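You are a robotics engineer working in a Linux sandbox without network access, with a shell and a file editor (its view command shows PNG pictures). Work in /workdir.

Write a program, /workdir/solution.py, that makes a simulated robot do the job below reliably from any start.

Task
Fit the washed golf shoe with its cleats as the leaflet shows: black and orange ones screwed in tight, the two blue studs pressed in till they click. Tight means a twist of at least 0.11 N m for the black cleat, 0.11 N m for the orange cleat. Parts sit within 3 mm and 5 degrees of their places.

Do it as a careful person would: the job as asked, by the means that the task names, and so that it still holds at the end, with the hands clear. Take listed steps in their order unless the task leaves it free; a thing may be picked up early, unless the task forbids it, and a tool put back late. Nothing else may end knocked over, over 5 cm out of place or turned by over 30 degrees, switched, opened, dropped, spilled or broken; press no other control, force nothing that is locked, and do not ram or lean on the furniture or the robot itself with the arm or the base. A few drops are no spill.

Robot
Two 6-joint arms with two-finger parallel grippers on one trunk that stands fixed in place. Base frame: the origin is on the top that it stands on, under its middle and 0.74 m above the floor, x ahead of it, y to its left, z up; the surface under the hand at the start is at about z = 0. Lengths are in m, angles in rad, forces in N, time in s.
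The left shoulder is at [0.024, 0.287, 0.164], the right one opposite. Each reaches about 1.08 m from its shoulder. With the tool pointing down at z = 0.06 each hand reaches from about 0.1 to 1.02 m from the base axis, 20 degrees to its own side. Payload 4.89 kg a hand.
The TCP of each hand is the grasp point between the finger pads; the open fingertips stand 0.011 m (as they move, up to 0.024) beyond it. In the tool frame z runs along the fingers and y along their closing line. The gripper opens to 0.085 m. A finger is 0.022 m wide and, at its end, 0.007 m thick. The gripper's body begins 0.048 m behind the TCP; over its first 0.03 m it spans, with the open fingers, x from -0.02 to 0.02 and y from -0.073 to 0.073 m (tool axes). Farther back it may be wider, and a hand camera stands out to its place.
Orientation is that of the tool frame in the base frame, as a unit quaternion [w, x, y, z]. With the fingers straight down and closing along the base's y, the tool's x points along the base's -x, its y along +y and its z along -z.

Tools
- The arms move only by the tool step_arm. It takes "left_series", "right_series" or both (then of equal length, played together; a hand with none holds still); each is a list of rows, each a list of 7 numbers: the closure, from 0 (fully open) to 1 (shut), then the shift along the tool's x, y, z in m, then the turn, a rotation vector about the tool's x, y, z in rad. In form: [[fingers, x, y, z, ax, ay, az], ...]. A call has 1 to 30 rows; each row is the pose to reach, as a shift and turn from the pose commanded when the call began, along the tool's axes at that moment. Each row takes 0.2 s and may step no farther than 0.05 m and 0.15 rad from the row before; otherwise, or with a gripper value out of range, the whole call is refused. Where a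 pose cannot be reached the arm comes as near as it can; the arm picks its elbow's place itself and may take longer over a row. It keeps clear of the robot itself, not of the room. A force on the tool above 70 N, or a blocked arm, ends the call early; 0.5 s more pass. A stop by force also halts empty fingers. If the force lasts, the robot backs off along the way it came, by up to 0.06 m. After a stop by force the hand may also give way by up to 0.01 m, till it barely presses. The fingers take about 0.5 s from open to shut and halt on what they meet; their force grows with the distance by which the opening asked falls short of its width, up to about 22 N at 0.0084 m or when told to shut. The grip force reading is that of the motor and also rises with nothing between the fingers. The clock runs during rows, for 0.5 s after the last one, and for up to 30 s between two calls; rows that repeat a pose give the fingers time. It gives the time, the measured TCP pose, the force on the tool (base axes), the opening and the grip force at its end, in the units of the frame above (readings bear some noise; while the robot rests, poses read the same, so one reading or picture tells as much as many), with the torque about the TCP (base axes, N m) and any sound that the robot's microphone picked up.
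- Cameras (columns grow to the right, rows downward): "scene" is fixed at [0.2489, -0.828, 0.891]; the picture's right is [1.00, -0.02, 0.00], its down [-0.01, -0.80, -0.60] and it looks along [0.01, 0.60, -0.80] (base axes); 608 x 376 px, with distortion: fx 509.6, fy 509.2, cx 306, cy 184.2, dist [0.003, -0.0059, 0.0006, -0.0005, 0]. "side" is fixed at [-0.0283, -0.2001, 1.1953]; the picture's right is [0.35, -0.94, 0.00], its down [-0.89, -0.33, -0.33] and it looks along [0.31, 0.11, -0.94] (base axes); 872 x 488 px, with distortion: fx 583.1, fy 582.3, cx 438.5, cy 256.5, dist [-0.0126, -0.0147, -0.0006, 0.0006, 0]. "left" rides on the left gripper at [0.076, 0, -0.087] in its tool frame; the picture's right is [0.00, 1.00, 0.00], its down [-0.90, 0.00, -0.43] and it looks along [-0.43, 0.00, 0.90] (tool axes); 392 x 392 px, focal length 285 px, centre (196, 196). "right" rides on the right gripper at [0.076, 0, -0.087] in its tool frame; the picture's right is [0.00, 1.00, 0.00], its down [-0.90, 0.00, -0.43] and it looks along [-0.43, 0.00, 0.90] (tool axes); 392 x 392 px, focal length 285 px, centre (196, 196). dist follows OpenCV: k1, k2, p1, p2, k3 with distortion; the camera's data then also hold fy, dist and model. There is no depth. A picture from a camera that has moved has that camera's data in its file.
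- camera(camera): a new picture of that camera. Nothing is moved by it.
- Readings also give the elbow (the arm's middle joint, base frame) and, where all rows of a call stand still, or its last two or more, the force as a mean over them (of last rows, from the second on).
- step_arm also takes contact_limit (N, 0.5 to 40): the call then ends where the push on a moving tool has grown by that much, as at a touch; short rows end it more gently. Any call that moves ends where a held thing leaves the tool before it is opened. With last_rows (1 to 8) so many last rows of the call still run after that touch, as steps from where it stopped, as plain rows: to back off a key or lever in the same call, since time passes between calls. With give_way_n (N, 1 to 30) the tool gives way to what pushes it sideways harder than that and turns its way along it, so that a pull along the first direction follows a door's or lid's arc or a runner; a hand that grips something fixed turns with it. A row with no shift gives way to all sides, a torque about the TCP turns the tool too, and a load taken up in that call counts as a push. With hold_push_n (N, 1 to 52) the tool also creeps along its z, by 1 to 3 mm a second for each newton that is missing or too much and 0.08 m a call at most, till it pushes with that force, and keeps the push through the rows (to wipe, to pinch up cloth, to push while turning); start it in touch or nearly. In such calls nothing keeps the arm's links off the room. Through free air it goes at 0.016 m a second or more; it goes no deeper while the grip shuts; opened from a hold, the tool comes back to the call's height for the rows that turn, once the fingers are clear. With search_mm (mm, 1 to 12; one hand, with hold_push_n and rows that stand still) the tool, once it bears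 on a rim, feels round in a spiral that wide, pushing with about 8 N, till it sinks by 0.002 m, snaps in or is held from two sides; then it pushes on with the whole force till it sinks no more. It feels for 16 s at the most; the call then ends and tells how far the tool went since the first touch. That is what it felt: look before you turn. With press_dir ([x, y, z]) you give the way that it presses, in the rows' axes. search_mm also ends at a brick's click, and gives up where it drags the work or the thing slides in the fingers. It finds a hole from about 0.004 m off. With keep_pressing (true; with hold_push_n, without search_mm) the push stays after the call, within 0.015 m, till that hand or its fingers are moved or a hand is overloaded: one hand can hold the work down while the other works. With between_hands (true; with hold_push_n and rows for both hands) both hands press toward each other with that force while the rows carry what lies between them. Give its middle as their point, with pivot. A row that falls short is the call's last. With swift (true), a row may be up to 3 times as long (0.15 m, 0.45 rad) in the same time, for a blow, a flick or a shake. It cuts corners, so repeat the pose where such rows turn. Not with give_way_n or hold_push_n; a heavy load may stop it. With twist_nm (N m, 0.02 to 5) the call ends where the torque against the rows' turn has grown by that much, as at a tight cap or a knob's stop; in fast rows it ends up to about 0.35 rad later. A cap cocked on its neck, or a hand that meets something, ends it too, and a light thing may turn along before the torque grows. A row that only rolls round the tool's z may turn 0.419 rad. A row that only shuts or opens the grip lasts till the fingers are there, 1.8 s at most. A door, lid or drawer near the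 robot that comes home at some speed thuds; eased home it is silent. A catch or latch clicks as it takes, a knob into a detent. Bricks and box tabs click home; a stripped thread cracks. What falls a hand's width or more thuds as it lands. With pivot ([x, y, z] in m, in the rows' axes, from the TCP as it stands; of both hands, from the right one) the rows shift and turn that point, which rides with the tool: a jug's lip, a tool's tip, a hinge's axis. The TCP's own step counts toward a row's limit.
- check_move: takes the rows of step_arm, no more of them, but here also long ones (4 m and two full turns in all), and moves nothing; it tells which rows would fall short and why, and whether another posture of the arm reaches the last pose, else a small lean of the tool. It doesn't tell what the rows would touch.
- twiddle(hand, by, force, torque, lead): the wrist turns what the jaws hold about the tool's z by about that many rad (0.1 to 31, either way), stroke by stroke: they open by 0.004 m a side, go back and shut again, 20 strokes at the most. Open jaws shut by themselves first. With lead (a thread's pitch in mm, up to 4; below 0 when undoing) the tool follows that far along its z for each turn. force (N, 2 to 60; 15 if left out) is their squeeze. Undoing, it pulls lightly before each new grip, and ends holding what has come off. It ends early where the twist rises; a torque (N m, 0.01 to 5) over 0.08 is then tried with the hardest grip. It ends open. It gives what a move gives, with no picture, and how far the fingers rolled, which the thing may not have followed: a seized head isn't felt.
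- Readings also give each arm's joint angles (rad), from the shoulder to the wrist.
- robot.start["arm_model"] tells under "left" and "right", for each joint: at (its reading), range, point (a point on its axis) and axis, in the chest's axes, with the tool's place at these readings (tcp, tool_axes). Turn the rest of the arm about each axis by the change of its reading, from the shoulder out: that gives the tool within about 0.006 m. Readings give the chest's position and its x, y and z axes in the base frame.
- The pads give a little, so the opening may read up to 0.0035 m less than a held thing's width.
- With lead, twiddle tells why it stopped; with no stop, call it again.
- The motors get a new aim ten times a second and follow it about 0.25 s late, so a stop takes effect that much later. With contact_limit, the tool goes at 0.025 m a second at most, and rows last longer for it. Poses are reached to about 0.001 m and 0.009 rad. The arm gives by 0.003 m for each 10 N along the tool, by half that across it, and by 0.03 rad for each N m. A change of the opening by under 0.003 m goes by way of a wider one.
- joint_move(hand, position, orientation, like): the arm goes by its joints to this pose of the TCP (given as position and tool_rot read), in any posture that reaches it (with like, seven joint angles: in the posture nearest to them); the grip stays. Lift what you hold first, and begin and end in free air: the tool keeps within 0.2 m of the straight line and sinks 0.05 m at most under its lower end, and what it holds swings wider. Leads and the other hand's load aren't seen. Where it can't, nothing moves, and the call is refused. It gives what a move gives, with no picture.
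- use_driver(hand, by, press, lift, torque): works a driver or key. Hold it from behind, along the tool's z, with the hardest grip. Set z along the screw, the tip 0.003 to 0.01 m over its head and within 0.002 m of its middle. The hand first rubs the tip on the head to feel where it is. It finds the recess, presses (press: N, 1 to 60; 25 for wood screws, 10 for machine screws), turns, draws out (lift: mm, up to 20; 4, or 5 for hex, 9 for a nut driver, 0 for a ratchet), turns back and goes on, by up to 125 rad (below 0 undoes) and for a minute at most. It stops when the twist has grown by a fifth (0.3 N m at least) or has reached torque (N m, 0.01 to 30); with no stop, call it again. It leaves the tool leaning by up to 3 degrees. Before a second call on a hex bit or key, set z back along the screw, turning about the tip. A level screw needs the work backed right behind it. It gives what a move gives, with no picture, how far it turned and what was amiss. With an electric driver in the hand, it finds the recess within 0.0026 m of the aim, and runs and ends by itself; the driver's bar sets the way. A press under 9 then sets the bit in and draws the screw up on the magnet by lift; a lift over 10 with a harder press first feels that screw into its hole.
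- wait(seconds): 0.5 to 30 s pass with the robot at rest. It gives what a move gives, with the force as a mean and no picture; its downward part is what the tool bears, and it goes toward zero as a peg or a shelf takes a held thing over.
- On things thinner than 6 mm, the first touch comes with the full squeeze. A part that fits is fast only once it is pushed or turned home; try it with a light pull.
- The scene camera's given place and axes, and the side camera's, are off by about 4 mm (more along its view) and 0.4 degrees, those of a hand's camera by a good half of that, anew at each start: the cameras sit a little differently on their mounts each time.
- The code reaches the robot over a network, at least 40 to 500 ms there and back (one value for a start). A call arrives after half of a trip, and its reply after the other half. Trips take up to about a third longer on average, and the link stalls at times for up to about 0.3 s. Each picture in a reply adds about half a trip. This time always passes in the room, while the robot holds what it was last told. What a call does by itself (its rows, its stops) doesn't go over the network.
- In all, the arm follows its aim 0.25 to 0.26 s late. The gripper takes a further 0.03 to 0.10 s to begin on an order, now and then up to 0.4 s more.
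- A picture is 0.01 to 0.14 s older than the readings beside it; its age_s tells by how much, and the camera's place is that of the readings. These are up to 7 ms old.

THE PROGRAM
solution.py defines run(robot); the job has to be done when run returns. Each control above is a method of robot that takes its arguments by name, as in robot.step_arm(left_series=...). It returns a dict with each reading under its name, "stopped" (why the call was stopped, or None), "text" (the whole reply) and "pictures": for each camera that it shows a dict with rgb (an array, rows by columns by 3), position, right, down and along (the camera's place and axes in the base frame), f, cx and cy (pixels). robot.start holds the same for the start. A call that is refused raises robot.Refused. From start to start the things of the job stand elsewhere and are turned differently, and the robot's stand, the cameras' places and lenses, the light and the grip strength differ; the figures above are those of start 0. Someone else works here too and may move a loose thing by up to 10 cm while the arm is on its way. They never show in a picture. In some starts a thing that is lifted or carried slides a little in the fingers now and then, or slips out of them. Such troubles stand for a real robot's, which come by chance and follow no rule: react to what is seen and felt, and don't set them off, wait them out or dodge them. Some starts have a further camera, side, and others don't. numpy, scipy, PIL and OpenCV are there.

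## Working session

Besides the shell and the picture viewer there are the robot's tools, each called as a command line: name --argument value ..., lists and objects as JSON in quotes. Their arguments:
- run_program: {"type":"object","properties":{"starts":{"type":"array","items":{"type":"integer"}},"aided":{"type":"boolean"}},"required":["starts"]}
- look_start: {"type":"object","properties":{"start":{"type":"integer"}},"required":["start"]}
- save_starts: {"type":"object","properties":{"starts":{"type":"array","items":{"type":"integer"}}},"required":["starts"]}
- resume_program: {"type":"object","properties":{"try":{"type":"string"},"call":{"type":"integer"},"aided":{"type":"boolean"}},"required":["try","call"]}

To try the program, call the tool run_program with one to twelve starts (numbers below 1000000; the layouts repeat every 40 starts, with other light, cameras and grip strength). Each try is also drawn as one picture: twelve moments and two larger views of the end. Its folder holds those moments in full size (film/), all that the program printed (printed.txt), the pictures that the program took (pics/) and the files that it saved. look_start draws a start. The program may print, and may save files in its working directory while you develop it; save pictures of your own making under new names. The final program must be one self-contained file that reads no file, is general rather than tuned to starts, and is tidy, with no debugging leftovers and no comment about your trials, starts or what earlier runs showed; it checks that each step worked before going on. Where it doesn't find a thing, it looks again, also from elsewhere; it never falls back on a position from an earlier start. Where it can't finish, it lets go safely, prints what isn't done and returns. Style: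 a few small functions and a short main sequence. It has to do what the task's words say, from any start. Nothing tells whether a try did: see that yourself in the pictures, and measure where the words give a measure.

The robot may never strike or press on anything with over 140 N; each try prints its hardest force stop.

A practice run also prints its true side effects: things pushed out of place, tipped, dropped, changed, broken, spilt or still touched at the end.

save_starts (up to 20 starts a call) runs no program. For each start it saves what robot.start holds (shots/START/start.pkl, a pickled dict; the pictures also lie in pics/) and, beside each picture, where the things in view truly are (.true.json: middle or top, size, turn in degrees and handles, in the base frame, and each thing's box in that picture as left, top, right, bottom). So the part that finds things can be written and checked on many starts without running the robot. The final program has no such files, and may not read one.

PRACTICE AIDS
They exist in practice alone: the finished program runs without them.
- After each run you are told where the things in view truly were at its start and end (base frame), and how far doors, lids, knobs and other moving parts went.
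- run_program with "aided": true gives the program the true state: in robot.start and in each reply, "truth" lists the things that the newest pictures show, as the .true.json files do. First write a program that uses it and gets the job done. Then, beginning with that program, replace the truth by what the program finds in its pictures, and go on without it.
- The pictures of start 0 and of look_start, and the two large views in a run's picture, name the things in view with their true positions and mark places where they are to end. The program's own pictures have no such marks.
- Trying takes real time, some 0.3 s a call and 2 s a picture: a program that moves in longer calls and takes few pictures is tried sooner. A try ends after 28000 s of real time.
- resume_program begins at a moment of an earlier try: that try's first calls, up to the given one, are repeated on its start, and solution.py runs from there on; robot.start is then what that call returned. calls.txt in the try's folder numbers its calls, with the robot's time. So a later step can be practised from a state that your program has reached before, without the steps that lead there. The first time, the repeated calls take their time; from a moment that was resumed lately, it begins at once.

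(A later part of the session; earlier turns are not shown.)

```bash
cd /workdir; cat src/f_part.py src/g_cell.py
```

```text
# ---------------------------------------------------------------- the loose parts

RAISED = 0.06  # a part above this height is in the hand or on the sole


def cone(low, low_radius, high, high_radius, sides, spike_at=None):
    """The facets of a cone about the part's axis (mm): corners, normal, whether a spike, and level."""
    ring = heading(np.arange(sides) * 2 * np.pi / sides)
    foot = 0 * X if spike_at is None else spike_at
    a, b = (foot + low_radius * ring + low * Z) / 1000, (foot + high_radius * ring + high * Z) / 1000
    faces = [a[::-1], b] + [np.array([a[i - 1], a[i], b[i], b[i - 1]]) for i in range(sides)]
    return [(f, unit(np.cross(f[1] - f[0], f[2] - f[1])), float(spike_at is not None), low) for f in faces]


class Model:
    """A part's shape, about the middle of its rim. The stem's tip and the head's underside lie so far below that."""

    def __init__(self, width, tip, underside, facets):
        self.width, self.tip, self.underside = width, tip, underside
        faces, normals, spikes, levels = zip(*facets)
        self.corners, self.ends = np.vstack(faces), np.cumsum([0] + [len(f) for f in faces])
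        self.middles = np.array([f.mean(0) for f in faces])
        self.normals, self.spikes, self.levels = np.array(normals), np.array(spikes), np.array(levels)


SPIKES = [facet for k in range(6) for facet in cone(4, 2.6, 8.6, 1.1, 6, 8 * heading(k * np.pi / 3))]
CLEAT = Model(0.024, 0.010, 0.0045, cone(-10, 2.75, -4.5, 2.75, 8) + cone(-4.5, 11.8, 4, 11.8, 20) + SPIKES)
STUD = Model(0.018, 0.009, 0.003, cone(-9, 3, -3, 3, 8) + cone(-3, 9, 3, 9, 16) + cone(3, 9, 8.8, 6.5, 16))
MODELS = {"black": CLEAT, "orange": CLEAT, "blue": STUD}


@dataclass(eq=False)
class Part:
    colour: str
    centre: np.ndarray
    rot: np.ndarray = field(default_factory=lambda: np.eye(3))
    score: float = 1.0  # how clearly the pictures show it
    failures: int = 0  # tries to pick it up
    views: list = field(default_factory=list)

    @property
    def axis(self):
        return self.rot[:, 2]

    @property
    def model(self):
        return MODELS[self.colour]

    def moved(self, step):
        return Part(self.colour, self.centre + step[:3], turn(step[3:]) @ self.rot)

    def carried(self, position, rot):
        return Part(self.colour, position + rot @ self.centre, rot @ self.rot)

    def shape(self):
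        rise = 0.001 if self.model is CLEAT else 0.003
        return Capsule(self.centre - 0.001 * Z, self.centre + rise * Z, self.model.width / 2 + 0.001)


def coloured(view, colour):
    """How much each pixel's hue is that of a part of this colour, from 0 to 1."""
    if colour == "orange":
        return np.clip((view.redder(GREEN) - 0.43) / 0.2, 0, 1)
    if colour == "blue":
        return np.clip((-0.15 - view.redder(BLUE)) / 0.25, 0, 1)
    return ndimage.grey_opening(np.clip((0.27 - abs(view.redder(BLUE) - 0.36)) / 0.15, 0, 1), 3)


def dark(view):
    """How much each pixel is darker than the ground round it, from 0 to 1."""
    size = min(int(view.focal * 0.035 / view.position[2]) | 1, 75)
    return np.clip((cv2.morphologyEx(view.light, cv2.MORPH_CLOSE, np.ones((size, size))) - view.light) / 0.3 - 0.4, 0, 1)


def darker_than_sole(view):
    return np.clip((np.percentile(view.light, 60) - view.light - 0.4) / 0.25, 0, 1)


def spot_parts(views, colour, height, shapes):
    """The places on a level plane where the views agree on a blob of this colour, clearest first."""
    def blobs(view):
        shade = dark if height < RAISED else darker_than_sole
        return coloured(view, colour) * (shade(view) if colour == "black" else 1)

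    plan = np.float32(overhead(views, height, blobs, shapes))
    size = MODELS[colour].width / GRID_STEP
    score = 1.4 * (cv2.GaussianBlur(plan, (0, 0), size / 4) - cv2.GaussianBlur(plan, (0, 0), size))
    peaks = (score == ndimage.maximum_filter(score, 13)) & (score > 0.2)
    return sorted((Part(colour, p + height * Z, score=s) for p, s in zip(GRID[peaks], score[peaks])), key=lambda p: -p.score)


def detail(layers):
    return layers - cv2.GaussianBlur(layers, (0, 0), 3.5)


class Patch:
    """The piece of a picture round a part, to compare with drawings of the part."""
    SIZE, FINE, PITCH = 48, 3, 0.00085

    def __init__(self, view, part):
        self.view, self.eye, self.middle = view, view.position, view.project(part.centre)
        self.zoom = (part.centre - self.eye) @ view.axes[2] / view.focal / self.PITCH
        warp = np.column_stack([self.zoom * np.eye(2), (self.SIZE - 1) / 2 - self.zoom * self.middle])

        def cut(layer):
            return cv2.warpAffine(np.float32(layer), warp, (self.SIZE,) * 2, borderMode=cv2.BORDER_REPLICATE)

        self.image=cut(view.image)/np.median(cut(view.image))#DEV
        cell, raised = view.hand.cell, part.centre[2] > RAISED
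        self.seen, plain = (cut(~view.hidden([] if raised else shapes)) for shapes in (cell.shoe, cell.stand))
        self.mask = cut(darker_than_sole(view) if raised and part.colour == "black" else coloured(view, part.colour))
        wood = cut(ndimage.grey_opening(wooden(view) & (view.redder(GREEN) < 0.45), 3))
        self.must_show = self.seen * plain * (1 - wood * (not raised))
        self.must_cover = self.seen * (plain if part.colour == "black" else 1)
        shading = detail(cv2.GaussianBlur(cut(np.log(view.image.mean(2) + 6)), (0, 0), 0.5))
        self.shading = (np.tanh(shading / 0.1) * self.seen).ravel()

    def draw(self, part):
        """Per pixel: how much the part covers it, the normal there, and whether it is a spike."""
        model = part.model
        pixels = (self.view.project(part.centre + model.corners @ part.rot.T) - self.middle) * self.zoom + self.SIZE / 2
        pixels = np.int32(np.round(16 * (self.FINE * pixels - 0.5)))
        eye = (self.eye - part.centre) @ part.rot
        order = np.lexsort((model.middles @ eye, model.levels * np.sign(eye[2])))
        paint = np.column_stack([model.normals @ part.rot.T, 1 + model.spikes]).tolist()
        canvas = np.zeros((self.SIZE * self.FINE,) * 2 + (4,), np.float32)
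        for i in order[dot(eye - model.middles, model.normals)[order] > 0]:
            cv2.fillConvexPoly(canvas, pixels[model.ends[i]:model.ends[i + 1]], paint[i], shift=4)
        layers = [cv2.resize(c, (self.SIZE,) * 2, interpolation=cv2.INTER_AREA) for c in (np.minimum(canvas[..., 3], 1), canvas)]
        return cv2.GaussianBlur(np.dstack(layers), (0, 0), 0.85)

    def misfit(self, part, weight=1.0):
        """How the part's outline and its shading, in the light that suits best, differ from the patch."""
        layers = self.draw(part) if part else np.zeros((self.SIZE, self.SIZE, 5), np.float32)
        outline = layers[..., 0] - self.mask
        outline *= np.where(outline > 0, self.must_show, self.must_cover)
        basis = np.float64(detail(layers) * self.seen[..., None]).reshape(-1, 5)
        shading = self.shading - basis @ np.linalg.solve(basis.T @ basis + 0.1 * np.eye(5), basis.T @ self.shading)
        return np.r_[outline.ravel(), weight * shading]


def misfit(patches, part, weight=1.0):
    return np.concatenate([patch.misfit(part, weight) for patch in patches])


def improve(patches, part, freedoms, rounds, weight=1.0):
    """Gauss-Newton steps on the first few of the part's six freedoms. Return the misfit left and the part."""
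    probes = np.diag([0.0004] * 3 + [0.06] * 3)[:freedoms]
    rest = misfit(patches, part, weight)
    for _ in range(rounds):
        slopes = np.array([misfit(patches, part.moved(probe), weight) - rest for probe in probes])
        step = -np.linalg.solve(slopes @ slopes.T + 1e-3 * np.eye(freedoms), slopes @ rest) @ probes
        tries = [(misfit(patches, p, weight), p) for p in (part.moved(step), part.moved(2.5 * step))]
        rest, part = min(tries + [(rest, part)], key=lambda t: t[0] @ t[0])
    return rest @ rest, part


def refit(views, part, freedoms):
    """The part's pose, adjusted to these views. Its score tells how much of them it explains."""
    patches = [Patch(view, part) for view in views]
    left, part = improve(patches, part.moved(np.zeros(6)), freedoms, 5)
    part.score = 1 - left / (norm(misfit(patches, None)) ** 2 + 1)
    return part


def shows(view, part):
    """Whether this picture shows the part where it is taken to be."""
    seen = refit([view], part, 3)
    off = norm(np.cross(seen.centre - part.centre, unit(part.centre - view.position)))
    print(f'    shows {view.n} off {off*1000:.1f} {(seen.centre-part.centre)@view.axes.T*1000} score {seen.score:.2f}')#DEV
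    return seen.score > 0.15 and off < 0.002


def pointing(axis):
    """A rotation that takes z to this axis."""
    side = unit(np.cross(axis, [0.01, 1, 0.02]))
    return np.column_stack([side, np.cross(axis, side), axis])


def fit_pose(views, guess):
    """The pose of the part that these close views show near the guess."""
    for reach in (0.005, 0.002):
        patches = [Patch(view, guess) for view in views]
        nearby = [guess.moved(np.r_[reach * d, 0, 0, 0]) for d in np.vstack([0 * X, BALL, 2 * BALL])]
        guess = min(nearby, key=lambda part: norm(misfit(patches, part, 0.3)))
    fits = [improve(patches, Part(guess.colour, guess.centre, pointing(axis)), 3, 2, 0.2) for axis in BALL]
    spins = (0, 0.35, 0.7) if guess.model is CLEAT else (0,)
    fits = [(0, part.moved(np.r_[0, 0, 0, spin * part.axis])) for _, part in fits for spin in spins]
    for keep, rounds in ((len(fits), 1), (20, 2), (8, 3), (3, 5)):
        fits = sorted((improve(patches, part, 6, rounds) for _, part in fits[:keep]), key=lambda fit: fit[0])
    return refit(views, fits[0][1], 6)

# ---------------------------------------------------------------- getting to know the bench

TABLE = Box((-2, -2, -1), (2, 2, 0))
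HIGH_VIEWS = [((0.42, -0.38, 0), 180, 18), ((0.2, -0.4, 0), 45, 12), ((0.32, -0.08, 0), 180, 5), ((0.1, -0.14, 0), 0, 22)]
SOLE_VIEWS = [(0.0, 0, 0), (-0.04, -90, 38), (0.04, 90, 38), (0.0, 180, 38), (0.0, 0, 38)]


class Cell:
    """The robot and what it knows of the bench."""

    def __init__(self, robot):
        self.robot, self.reading, self.sounds = robot, robot.start, []
        self.hands = [Hand(self, "right"), Hand(self, "left")]
        self.active, self.fitters = self.hands[0], self.hands  # the hand at work, and those that can work the next socket
        self.origin = self.rot = None
        self.shoe, self.stand, self.racks = [], [], []
        self.parts, self.fitted, self.mistaken = [], [], []
        self.tall = [Box((0.33, -1, 0), (1, 1, 0.28))]  # kept clear of until the bench has been seen
        self.wall = Box((max(0.6, *(hand.position[0] + 0.06 for hand in self.hands)), -2, -1), (2, 2, 2))

    def call(self, control, **arguments):
        self.reading = getattr(self.robot, control)(**arguments)
        self.sounds += [line for line in self.reading["text"].splitlines() if line.startswith("heard")]
        return self.reading

    def shapes(self, leave_out=None):
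        fixed = [TABLE, self.wall] + MAST + self.shoe + self.stand + self.tall + self.racks
        return fixed + [part.shape() for part in self.parts + self.fitted if part is not leave_out]

    def place(self, point):
        return self.origin + self.rot @ point

    def set_shoe(self, origin, rot):
        self.origin, self.rot = origin, rot
        self.shoe, self.stand = ([Box(*box, origin, rot, SOLE) for box in boxes] for boxes in (SHOE, STAND))
        self.wall = Box((origin[0] + WALL, -2, -1), (2, 2, 2))

    def by_side(self, point):
        """Both hands, the one that is better placed for a point first."""
        if abs(point[1]) < 0.12:
            return sorted(self.hands, key=lambda hand: hand is not self.active)
        return self.hands[::1 if point[1] < 0 else -1]


def high_views(hand, shift):
    """Pictures of a hand's half of the table from high above."""
    aims = [((np.array(target) + shift) * MIRROR[hand.side], slant(*way) * MIRROR[hand.side]) for target, *way in HIGH_VIEWS]
    return [view for target, way in aims if (view := hand.look_at(target, [target + 0.52 * way]))]


def low_views(hand):
    """Pictures of the table under the hand's end of the shoe, from both sides."""
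    end = -MIRROR[hand.side][1]
    target = hand.cell.origin + 0.07 * end * Y
    ways = [(range(0, 80, 10), 0.36), (range(110, 170, 10), 0.36)]
    eyes = [[target + d * slant(end * a, lean) for a in azimuths for lean in (44, 52) for d in (far, 0.26)] for azimuths, far in ways]
    return [view for places in eyes if (view := hand.look_at(target, places, -6 * abs((places - target)[:, 0])))]


def sole_views(hand):
    aims = [(hand.cell.place([0, along, LAYOUT[0, 2]]), *way) for along, *way in SOLE_VIEWS]
    eyes = [[target + 0.24 * slant(azimuth + k, lean) for k in (-15, 0, 15)] for target, azimuth, lean in aims]
    return [view for (target, *_), places in zip(aims, eyes) if (view := hand.look_at(target, places))]


def note_parts(cell, views, least=0.45):
    """Add the parts that these pictures show, on the table or on the sole, to those that are known."""
    def on_table(point):
        return -0.08 < point[0] < cell.origin[0] + WALL - 0.03 and abs(point[1] - cell.origin[1]) < 0.7

    def on_sole(point):
        return min(box.distance(point - 0.02 * Z) for box in cell.shoe) < 0

    levels = [(0.011, cell.shoe + cell.stand + cell.tall, on_table), (SOLE + 0.006, [], on_sole)]
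    for colour, (height, screens, is_there) in product(MODELS, levels if views else []):
        for part in spot_parts(views, colour, height, screens):
            known = [p for p in cell.parts + cell.fitted + cell.mistaken if p.colour == colour and norm(p.centre - part.centre) < 0.018]
            if is_there(part.centre) and not known and part.score > least:
                cell.parts.append(part)
    if views: print('parts',*[f'{p.colour[:3]} {np.int32(p.centre*1000)} {p.score:.2f};' for p in cell.parts])#DEV


def survey(cell):
    """Find the shoe, calibrate the cameras on it, and find what lies round it."""
    views = []
    for shift in (0 * X, 0.05 * Y, -0.05 * X):
        views += [view for hand in cell.hands for view in high_views(hand, shift)]
        if shoe := find_shoe(views):
            break
    else:
        raise Trouble("the shoe wasn't found")
    cell.set_shoe(*shoe)
    for hand in cell.hands:
        hand.table_colour = table_colour([view for view in views if view.hand is hand])
    cell.tall = find_leaflet(views, cell.shoe) + find_carton(views, cell.shoe)
    close = []
    for _ in range(2):
        for hand in cell.hands[::-1]:
            close += sole_views(hand)
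            views += low_views(hand)
            hand.bias = np.mean([view.bias for view in views + close if view.hand is hand], 0)
        *shoe, error = calibrate(close, cell.hands, *shoe)
        if error < 0.0003:
            break
    else:
        raise Trouble("the sockets couldn't be measured")
    cell.set_shoe(*shoe)
    cell.racks = find_racks(views + close, cell.shoe + cell.tall)
    note_parts(cell, views + close)


def views_of(cell, place, count, distances=(0.18, 0.23, 0.3), views=()):
    """Pictures of a place from directions well apart, added to these till there are this many."""
    ways = np.array([slant(azimuth, lean) for azimuth in range(0, 360, 15) for lean in (20, 38, 52)])
    sights = place + ways[:, None] * np.arange(0.02, 0.3, 0.01)[:, None]
    screens = [s for s in cell.shapes()[2:] + [hand.shapes(PARKED)[0] for hand in cell.hands] if s.distance(place[None]).min() > 0]
    gaps = np.min([s.distance(sights.reshape(-1, 3)).reshape(len(ways), -1).min(1) for s in screens], 0)
    views = list(views)
    for hand in cell.by_side(place):
        while len(views) < count:
            nearest = np.max([ways @ unit(view.position - place) for view in views] + [ways[:, 2] - 0.3], 0)
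            eyes = [(place + distance * way, 6 * alike + k + 200 * max(0, 0.018 - gap))
                    for way, alike, gap in zip(ways, nearest, gaps) if alike < 0.93 and gap > 0.004
                    for k, distance in enumerate(distances)]
            view = eyes and hand.look_at(place, *map(np.array, zip(*eyes)))
            if not view:
                break
            views.append(view)
    return views


def inspect(cell, guess):
    """The part that lies near a guess, measured closely; None if there is none."""
    views = []
    for count in (2, 3):
        views = views_of(cell, guess.centre, count, views=views)
        if len(views) < 2:
            return None
        part = fit_pose(views, guess)
        print(f'  fit {part.colour} {part.centre*1000} tilt {np.degrees(np.arccos(part.axis[2])):.0f} score {part.score:.2f}',views[0].n,len(views),_true(part))#DEV
        if part.score < 0.1 or part.score > 0.5 and part.axis[2] > 0.99:
            break
    if part.score < 0.25:
        return None
    if part.axis[2] > np.cos(np.radians(14)):
        part = refit(views, part.moved(np.r_[0, 0, 0, np.arccos(part.axis[2]) * unit(np.cross(part.axis, Z))]), 3)
    part.views = views
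    return part


def look_round(cell, place):
    note_parts(cell, views_of(cell, place * (X + Y) + 0.011 * Z, 3, (0.33, 0.27, 0.4)))


def search(cell, effort):
    """Look over the whole bench again, each time from elsewhere and less choosy."""
    shift = 0.06 * heading(2.1 * effort)
    views = [view for hand in cell.hands for view in high_views(hand, shift) + low_views(hand) + sole_views(hand)]
    cell.tall = find_leaflet(views, cell.shoe) + find_carton(views, cell.shoe) or cell.tall
    cell.racks, cell.mistaken = find_racks(views, cell.shoe + cell.tall), []
    for group in (views, *([view] for view in views if effort)):
        note_parts(cell, group, 0.7 if len(group) == 1 else 0.3)


def find(cell, colour):
    """A loose part of this colour, measured closely."""
    for effort in range(5):
        while guesses := [part for part in cell.parts if part.colour == colour]:
            guess = max(guesses, key=lambda part: min(part.score, 0.85) - 0.1 * part.failures + 0.1 * room(cell, part))
            part = inspect(cell, guess)
            cell.parts = [p for p in cell.parts if p is not guess and not (part and norm(p.centre - part.centre) < 0.012)]
            if part and not any(norm(part.centre - p.centre) < 0.008 for p in cell.fitted):
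                part.score, part.failures = 1.0, guess.failures
                cell.parts.append(part)
                return part
            cell.mistaken.append(guess)
            if guess.score > 0.8:
                look_round(cell, guess.centre)
        if effort == 0 and colour == "black":
            cell.parts += [Part(colour, cell.place(place), score=0.5 - 0.02 * k) for k, place in enumerate(STAND_PLACES)]
        elif effort < 4:
            search(cell, effort)
    raise Trouble(f"no {colour} part was found")


def room(cell, part):
    """How far a part is from the nearest thing beside it."""
    return min(shape.distance(part.centre[None]).min() for shape in cell.shapes(part)[1:])
```

```bash
cd /workdir; cat src/h_grip.py src/i_job.py; cat dev/hook.py dev/build.sh
```

```text
# ---------------------------------------------------------------- picking up and putting down

STANDOFF = 0.05
GRIP_DEPTH = 0.0225  # from the TCP to the middle of a held part
PLAY = 0.008  # of the open fingers round a part
HOPELESS = 30  # the cost of an approach that isn't worth a try


@dataclass(order=True)
class Approach:
    """A tool pose, and the standoff from which a hand comes at it in a straight line."""
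    cost: float
    hand: Hand = field(compare=False)
    position: np.ndarray = field(compare=False)
    rot: np.ndarray = field(compare=False)
    back: np.ndarray = field(compare=False)

    @property
    def standoff(self):
        return self.position + STANDOFF * self.back


def tool_rots(step, leans):
    """The tool's rotations for yaws this many degrees apart, each with these leans about the closing line."""
    yaw, lean = (grid.reshape(-1, 1) for grid in np.meshgrid(np.radians(np.arange(0, 360, step)), leans))
    return turn(yaw * Z) @ DOWN @ turn(lean * Y)


def lean_of(axis):
    """By how much the tool leans against a part whose axis is given in the tool frame."""
    return np.arctan2(axis[..., 0], -axis[..., 2])


def approaches(hand, positions, rots, costs, opening, obstacles):
    """Ways to come at these tool poses, the best first; tight and awkward ones cost more."""
    def tightness(positions, rots):
        gaps = clearance(hand.side, inverse(hand.side, positions, rots), opening, obstacles)
        return 0.008 / np.maximum(gaps + 0.003, 0.001) + 4000 * np.maximum(-0.002 - gaps, 0)

    q = inverse(hand.side, positions, rots)
    costs = np.nan_to_num(costs + 0.15 * norm(q - hand.joints) + 0.1 * q[:, 5] ** 2 + 0.3 * (q[:, 4] - np.pi / 2) ** 4)
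    best = np.argsort(costs + tightness(positions, rots))[:150]
    positions, rots, costs = positions[best], rots[best], costs[best]
    up, options = unit(Z - rots[:, 2, 1, None] * rots[..., 1]), []
    for extra, back in enumerate((up, unit(up - rots[..., 2]), -rots[..., 2])):
        along = [tightness(positions + share * STANDOFF * back, rots) for share in (0, 0.2, 0.45, 0.7, 1)]
        options += map(Approach, costs + np.max(along, 0) + along[-1] + 0.05 * extra, [hand] * len(best), positions, rots, back)
    return sorted(options)


@contextmanager
def close_in(options, width):
    """Bring a hand to the best standoff that it gets to, and afterwards back it out to there."""
    hand = options[0].hand
    options = [option for option in options if option.hand is hand and option.cost < HOPELESS][::6]
    if options and width != hand.width:
        hand.set_width(width)
    chosen = hand.go_to_first([inverse(hand.side, option.standoff, option.rot) for option in options])
    if chosen is None:
        raise Trouble("no hand can get there")
    way = options[chosen]
    print(f'  close_in {hand.side} cost {way.cost:.1f} at {way.position*1000} z {way.rot[:,2]*100} t={hand.cell.reading["clock"]}')#DEV
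    try:
        yield way
    finally:
        for lift in (0.0, 0.008):
            left = dot(way.standoff - hand.position, way.back)
            if left > 0.01:
                hand.move(hand.position + left * way.back + lift * Z, stride=0.005, contact_limit=15)


def grasps(hand, part):
    """Ways to grip a part across its rim. Straight down its axis is best, next what lets it be stood upright."""
    def ways(rots, shifts):
        axis, slope = part.axis @ rots, rots[:, 2, :1]
        lean, offsets = lean_of(axis), shifts - 0.007 * slope * X + (GRIP_DEPTH - 0.002 * abs(slope)) * Z
        straight = (axis[:, 2] < -0.99999) & (hand in cell.fitters)
        costs = 3 * ~straight + 0.5 * abs(lean) + 4 * abs(lean - np.clip(lean, -0.75, 0.95)) + 60 * axis[:, 1] ** 2
        costs += 0.4 * part.failures * (1 + rots[:, :, 0] @ heading(2.4 * part.failures)) + 0.4 * cell.by_side(part.centre).index(hand)
        positions = part.centre - np.einsum("nij,nj->ni", rots, offsets)
        return approaches(hand, positions, rots, costs, part.model.width + PLAY, hand.obstacles(part))

    cell, random = hand.cell, np.random.default_rng(part.failures)
    rots = pointing(part.axis) @ tool_rots(7.5, np.radians(np.arange(-180, 180, 5)))
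    options = ways(rots[rots[:, 2, 2] < -0.3], 0)
    for spread in (0.1, 0.07, 0.04, 0.02):
        if options[0].cost > 6:
            rots = np.repeat([option.rot for option in options[:60]], 12, 0) @ turn(random.normal(0, spread, (720, 3)))
            options = sorted(options + ways(rots, random.uniform(-1, 1, (720, 3)) * [0.002, 0, 0.001]))
    return options


def pick(cell, part):
    """Pick up a part. Return the hand that holds it."""
    options = sorted(option for hand in cell.hands for option in grasps(hand, part))
    part.failures += 1
    with close_in(options, part.model.width + PLAY) as way:
        hand, rot = way.hand, way.rot
        view = hand.look()
        if not shows(view, part):
            raise Trouble(f"the {part.colour} part has been moved")
        seen = refit(part.views + [view], part, 3)
        if part.axis[2] > 0.9999 and seen.centre[2] < part.model.tip + 0.003:
            seen.centre[2] = part.model.tip
        position = way.position + seen.centre - part.centre
        if not hand.move(position, rot, 0.004, contact_limit=5):
            raise Trouble(f"the fingers met something on their way to the {part.colour} part")
        hand.settle(position, rot)
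        hand.set_width(part.model.width + 0.002, part.model.width - 0.002, 0)
        hand.load = seen.carried(-hand.rot.T @ hand.position, hand.rot.T)
        hand.load = hand.load.moved(np.r_[-hand.load.centre * Y, hand.load.axis[1] * np.cross(Y, hand.load.axis)])
        print(f'  gripped {hand.read("opening")*1000:.1f} load {hand.load.centre*1000} {hand.load.axis}',hand.look().n,_true(seen))#DEV
        if not hand.holds():
            let_go(hand)
            raise Trouble(f"the fingers missed the {part.colour} part")
        hand.load.failures = part.failures
        cell.parts.remove(part)
    return hand


def let_go(hand):
    """Open the fingers so gently that the part stays as it is."""
    width = hand.load.model.width
    hand.set_width(*(width + np.array([-0.008, -0.0045, -0.001, 0.0025, PLAY])))
    hand.load = None


def free_spots(hand):
    """Places on the table with room all round, the handiest first."""
    spots = GRID[140:300:15, 150:650:15].reshape(-1, 3)
    obstacles = hand.obstacles()[1:] + hand.shapes(PARKED)[:2]
    gaps = np.min([shape.distance(spots + height * Z) for shape in obstacles for height in (0.01, 0.08, 0.15)], 0)
    handy = np.array([0.33, -0.22, 0] if hand in hand.cell.fitters else [0.4, 0, 0]) * MIRROR[hand.side]
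    return spots[np.argsort(norm(spots - handy) - 10 * np.minimum(gaps, 0.1))[:8]]


def put_down(hand):
    """Stand the held part on a free spot, as upright as the grip allows."""
    cell, load = hand.cell, hand.load
    rots = tool_rots(20, np.r_[np.clip(lean_of(load.axis), -1.2, 1.2), np.linspace(-0.95, 1.15, 15)])
    heights = -(rots @ load.rot @ load.model.corners.T)[:, 2].min(1, keepdims=True)
    positions = free_spots(hand)[:, None] + heights * Z - rots @ load.centre
    costs = 12 * np.arccos((rots @ load.axis)[:, 2].clip(-1, 1)) + 0.1 * np.arange(len(positions))[:, None]
    costs -= costs.min()
    options = approaches(hand, positions.reshape(-1, 3), np.tile(rots, (len(positions), 1, 1)), costs.ravel(),
                         load.model.width + PLAY, hand.obstacles())
    with close_in(options, 0) as way:
        if hand.move(way.position + 0.006 * Z, way.rot, 0.005, contact_limit=4):
            hand.move(way.position - 0.008 * Z, way.rot, 0.001, contact_limit=2)
        if not hand.holds():
            raise Trouble(f"the {load.colour} part slipped away")
        part = load.carried(hand.position, hand.rot)
        part.failures = load.failures
        print(f'  put down {(hand.position-way.position)*1000} tilt {np.degrees(np.arccos(part.axis[2])):.0f}')#DEV
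        cell.parts.append(part)
        let_go(hand)


# ---------------------------------------------------------------- the job

LEAFLET = [("black", "middle 1"), ("black", "middle 2"), ("black", "front 1"), ("black", "front 2"),
           ("orange", "heel 1"), ("orange", "heel 2"), ("blue", "heel"), ("blue", "toe")]
TWIST = 0.2  # N m, well over the 0.11 that counts as tight
PITCH = 1.0  # mm
NUDGES = 0.0012 * np.array([0 * X, X, -X, Y, -Y, 2 * X, -2 * X])


def over(hand, centre, leave_out=None):
    """Ways for a hand to come straight down on a part whose middle is there."""
    rots = tool_rots(15, [0.0])
    positions = np.tile(centre + GRIP_DEPTH * Z, (len(rots), 1))
    return approaches(hand, positions, rots, 0.0, CLEAT.width + PLAY, hand.obstacles(leave_out))


def can_turn(hand, socket):
    """Whether a hand has room to turn all the way round over a socket."""
    gaps = clearance(hand.side, inverse(hand.side, socket + 0.04 * Z, tool_rots(15, [0.0])), CLEAT.width + PLAY, hand.obstacles())
    return (gaps > 0.005).sum() >= len(gaps) - 2


def insert(hand, socket, rot):
    """Lower the held part's stem into a socket, feeling for the hole."""
    for nudge in NUDGES:
        on_rim = socket + hand.load.model.tip * Z + rot @ (nudge - hand.load.centre)
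        hand.move(on_rim + 0.003 * Z, rot, 0.005, contact_limit=6)
        hand.settle(on_rim + 0.003 * Z, rot)
        hand.move(on_rim - 0.008 * Z, rot, 0.002, contact_limit=4)
        print(f'  insert {(hand.position-on_rim)*1000} f {hand.read("wrist_force")}')#DEV
        if not hand.holds():
            break
        if hand.position[2] < on_rim[2] - 0.0008:
            return
        hand.move(hand.position + 0.003 * Z)
    raise Trouble(f"the {hand.load.colour} part didn't go into its socket")


def screw(hand):
    """Turn the cleat between the fingers. Tell whether it got tight."""
    reply = hand.cell.call("twiddle", hand=hand.side, by=30, lead=PITCH, torque=TWIST)
    hand.load, hand.width = None, max(float(hand.read("opening")), CLEAT.width + PLAY)
    print(f'  screwed {hand.position*1000} {hand.read("opening")}')#DEV
    return "rose to the torque asked for" in reply["text"]


def press(hand, force):
    """Press the stud under the hand home. Tell whether it has clicked in and not come out since."""
    hand.move(hand.position - 0.012 * Z, stride=0.001, contact_limit=force)
    print(f'  pressed {hand.position*1000} f {hand.read("wrist_force")}')#DEV
    if hand.load:
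        let_go(hand)
    clicks = [sound for sound in hand.cell.sounds if "snap" in sound or "pop" in sound]
    return bool(clicks) and "snap" in clicks[-1]


def bring(cell, colour, socket):
    """Fetch a part, put it into the socket and fasten it. Tell whether that felt right."""
    while True:
        part = find(cell, colour)
        if part.failures > 12:
            raise Trouble(f"a {colour} part can't be picked up straight")
        hand = pick(cell, part)
        if hand in cell.fitters and part.axis[2] > 0.9999 and hand.load.axis[2] < -0.9995:
            with close_in(over(hand, socket + part.model.tip * Z), 0) as way:
                if shows(hand.look(), hand.load.carried(hand.position, hand.rot)):
                    cell.sounds.clear()
                    insert(hand, socket, way.rot)
                    return screw(hand) if part.model is CLEAT else press(hand, 6)
        put_down(hand)


def fasten_again(cell, part):
    """Fasten a part that stands in its socket. Tell whether that felt right."""
    cleat = part.model is CLEAT
    options = sorted(option for hand in cell.fitters for option in over(hand, part.centre, part))
    with close_in(options, CLEAT.width + PLAY if cleat else 0) as way:
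        position = way.position + (0 if cleat else 0.014) * Z
        if not way.hand.move(position, way.rot, 0.004, contact_limit=5):
            return False
        way.hand.settle(position, way.rot)
        return screw(way.hand) if cleat else press(way.hand, 11)


def recover(cell):
    """Get the hand empty after trouble; if a part has fallen, look for it."""
    hand = cell.active
    if hand.holds():
        put_down(hand)
    elif hand.load:
        let_go(hand)
        look_round(cell, hand.position)


def fit_socket(cell, colour, socket):
    """Give a socket its part, and see that this sits flush. Tell whether it worked."""
    home = Part(colour, socket + MODELS[colour].underside * Z)
    cell.fitters = [hand for hand in cell.hands if can_turn(hand, socket)] or cell.hands
    standing = None
    for _ in range(10):
        try:
            recover(cell)
            fast = fasten_again(cell, standing) if standing else bring(cell, colour, socket)
            seen = inspect(cell, home)
            standing = seen if seen and seen.axis[2] > 0.9999 and norm((seen.centre - home.centre)[:2]) < 0.003 else None
            if standing and fast and standing.centre[2] < home.centre[2] + 0.002:
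                cell.fitted.append(home)
                return True
            if seen and not standing:
                cell.parts.append(seen)
        except Trouble as trouble:
            print(f"Trying again: {trouble}.")
    return False


def leave(cell):
    """Let go of anything that is held and take the hands clear."""
    for step in (lambda: recover(cell), *(hand.park for hand in cell.hands)):
        try:
            step()
        except Trouble as trouble:
            print(f"While clearing away: {trouble}.")


def run(robot):
    cell, to_do = Cell(robot), list(LEAFLET)
    try:
        survey(cell)
        while to_do and fit_socket(cell, to_do[0][0], cell.place(SOCKETS[to_do[0][1]])):
            to_do.pop(0)
    except (Trouble, robot.Refused) as trouble:
        print(f"Stopped: {trouble}.")
    leave(cell)
    print("Not done: " + ", ".join(f"{colour} in {name}" for colour, name in to_do) if to_do else "All cleats and studs are fitted.")

import pickle as _pk
import builtins as _b
_OUT=[]
def print(*a): _OUT.append(' '.join(map(str,a)))
np.set_printoptions(precision=3,suppress=True,linewidth=200)
LOG=[];TAG=[''];TRUTH={}
NAMES={'black':'black cleat','orange':'orange cleat','blue':'blue push-in stud'}
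NOW=[[]]
def _take(r):
    if r.get('truth'): NOW[0]=r['truth']
def _true(p):
    T=[t for t in NOW[0] if t['name']==NAMES[p.colour]]
    if not T: return ''
    t=min(T,key=lambda t:norm(p.centre-t['centre']))
    return f"TRUE d {(p.centre-t['centre'])*1000} tilt {t['tilt']}"
np.set_printoptions(precision=1,suppress=True,linewidth=200)
def _state(c): return dict(origin=c.origin,rot=c.rot,hands=[(h.bias,h.mount,h.table_colour) for h in c.hands])
def _look(self):
    c=self.cell.robot.camera(camera=self.side); _take(c); p=c['pictures'][self.side]
    v=View(p,self); v.n=len(LOG)
    LOG.append(dict(p,side=self.side,tag=TAG[0],state=_state(self.cell),now=c.get('truth'),load=None if not self.load else (self.load.colour,self.load.centre,self.load.rot),read={k:v for k,v in self.cell.reading.items() if k not in('pictures','text','truth','arm_model')}))
    return v
Hand.look=_look
_call=Cell.call
NC=[0]
def _c(self,name,**kw):
    r=_call(self,name,**kw); NC[0]+=1
    extra=[l for l in r['text'].split('\n') if not l.startswith(('clock','left_','right_','chest','head pan','left joints','right joints'))]
    if extra and not(len(extra)==1 and 'contact_limit' in kw and 'heard' not in extra[0] and 'left the' not in extra[0]): print(f'   [{NC[0]+len(LOG)}|{r["clock"]}]',name[:4],*[e[:170] for e in extra])
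    return r
Cell.call=_c
def _tagged(f,tag):
    def g(*a,**k):
        old=TAG[0]; TAG[0]=tag(*a) if callable(tag) else tag
        try: return f(*a,**k)
        finally: TAG[0]=old
    return g
high_views=_tagged(high_views,'survey'); low_views=_tagged(low_views,'under'); sole_views=_tagged(sole_views,'sole')
inspect=_tagged(inspect,lambda c,p,*a:f'near {p.colour} {p.centre[0]:.4f} {p.centre[1]:.4f} {p.centre[2]:.4f}'); look_round=_tagged(look_round,'round'); pick=_tagged(pick,lambda c,p:'pick '+p.colour)
def _dump(): _pk.dump(LOG,open('log.pkl','wb'))
_fs=fit_socket
def fit_socket(cell,colour,socket):
    print(f'== {colour} {socket*1000} t={cell.reading["clock"]}'); return _fs(cell,colour,socket)
_run=run
def run(robot):
    _take(robot.start)
    try: _run(robot)
    finally:
        _dump(); open('out.txt','w').write('\n'.join(_OUT)+'\n')
        _b.print(*[l for l in _OUT if l[:1].isupper()],sep='\n')
#!/bin/bash
cd /workdir; cat src/*.py dev/hook.py "$@" > solution.py; python -m py_compile solution.py; date
```

```bash
cd /workdir; ls runs/019*; cat runs/019_start2/out.txt | cut -c1-260
```

```text
runs/019_start0:
calls.txt
film
film.png
log.pkl
out.txt
pics
printed.txt
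solution.py

runs/019_start2:
calls.txt
film
film.png
log.pkl
out.txt
pics
printed.txt
solution.py

runs/019_start9:
calls.txt
film
film.png
log.pkl
out.txt
pics
printed.txt
solution.py
shoe 0.41485393
leaflet 0.84233916 [ 0.4 -0.2  0. ] -2.5
carton 0.90909094 [0.6 0.6 0. ]
calib [-0.3 -1.  -0.3  0.1  0.1 -0.2 -0.2  2.7 -1.  -1.4  5.4 -0.8  3.3  1.1  1.9 -0.2  4.1] 3588 0.15433218637866275
rack 0.8355155 [0.2 0.3 0. ] 56.0
rack 0.7948845 [ 0.3 -0.2  0. ] 0.0
parts bla [300 -63  11] 1.01; bla [400 186  11] 0.99; bla [ 370 -259   11] 0.97; bla [332 378  11] 0.96; ora [476 306  11] 1.05; ora [ 382 -311   11] 1.02; blu [144 246  11] 1.02; blu [406  34  11] 1.02;
== black [279.3  48.  157.5] t=120.6
  fit black [331.9 377.4  10.4] tilt 0 score 0.62 22 2 TRUE d [-0.1  0.4  0.4] tilt 0
  close_in left cost 1.1 at [331.9 377.4  32.9] z [   0.    0. -100.] t=159.6
    shows 24 off 0.3 [-0.  -0.3  0.2] score 0.77
  gripped 23.4 load [ 0.1  0.  23.3] [ 0. -0. -1.] 25 TRUE d [-0.1 -0.6  0. ] tilt 1
  close_in left cost 1.1 at [279.3  48.  190. ] z [   0.    0. -100.] t=178.5
    shows 26 off 1.3 [-0.  -1.1  1.7] score 0.60
  insert [0.3 0.  0.2] f [0.8 1.4 0.8]
  insert [ 0.5 -0.1  0.6] f [ 0.9 -0.9  0.6]
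  insert [0.  0.3 1.5] f [-0.5 -0.6 -0.1]
  insert [-1.2  0.1  2.9] f [-0.2 -0.5  0.5]
  insert [0.8 1.3 0.1] f [2.6 4.6 1.5]
  insert [ 1.2 -0.5  1.3] f [ 2.  -2.6  0.4]
  insert [-0.2 -0.3  3.2] f [-0.3  0.9  1. ]
Trying again: the black part didn't go into its socket.
  close_in left cost 1.0 at [360.1 340.1  33.3] z [  -0.1   -0.  -100. ] t=233.1
  put down [0.1 0.4 2.7] tilt 0
  fit black [300.  -63.9  10.4] tilt 1 score 0.65 27 2 TRUE d [-0.   0.1  0.4] tilt 0
  close_in left cost 5.0 at [301.6 -77.6  27. ] z [ -9.9  81.3 -57.4] t=264.6
    shows 29 off 0.2 [0.2 0.1 0.4] score 0.63
  gripped 23.5 load [-5.7  0.  20.9] [ 0.8  0.  -0.6] 30 TRUE d [-0.   0.1  0. ] tilt 1
   no free way for the left arm
   no free way for the left arm
   no free way for the left arm
   no free way for the left arm
Trying again: no hand can get there.
   no free way for the left arm
   no free way for the left arm
   no free way for the left arm
   no free way for the left arm
Trying again: no hand can get there.
   no free way for the left arm
   no free way for the left arm
   no free way for the left arm
   no free way for the left arm
Trying again: no hand can get there.
   no free way for the left arm
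   no free way for the left arm
   no free way for the left arm
   no free way for the left arm
Trying again: no hand can get there.
   no free way for the left arm
   no free way for the left arm
   no free way for the left arm
   no free way for the left arm
Trying again: no hand can get there.
   no free way for the left arm
   no free way for the left arm
   no free way for the left arm
   no free way for the left arm
Trying again: no hand can get there.
   no free way for the left arm
   no free way for the left arm
   no free way for the left arm
   no free way for the left arm
Trying again: no hand can get there.
   no free way for the left arm
   no free way for the left arm
   no free way for the left arm
   no free way for the left arm
Trying again: no hand can get there.
   no free way for the left arm
   no free way for the left arm
   no free way for the left arm
   no free way for the left arm
Trying again: no hand can get there.
   no free way for the left arm
   no free way for the left arm
   no free way for the left arm
   no free way for the left arm
While clearing away: no hand can get there.
   [127|311.9] step stopped in row 9 (left hand): the held thing left the tool; the commanded pose is now the measured one
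While clearing away: the left arm was held up on its way.
Not done: black in middle 1, black in middle 2, black in front 1, black in front 2, orange in heel 1, orange in heel 2, blue in heel, blue in toe
```

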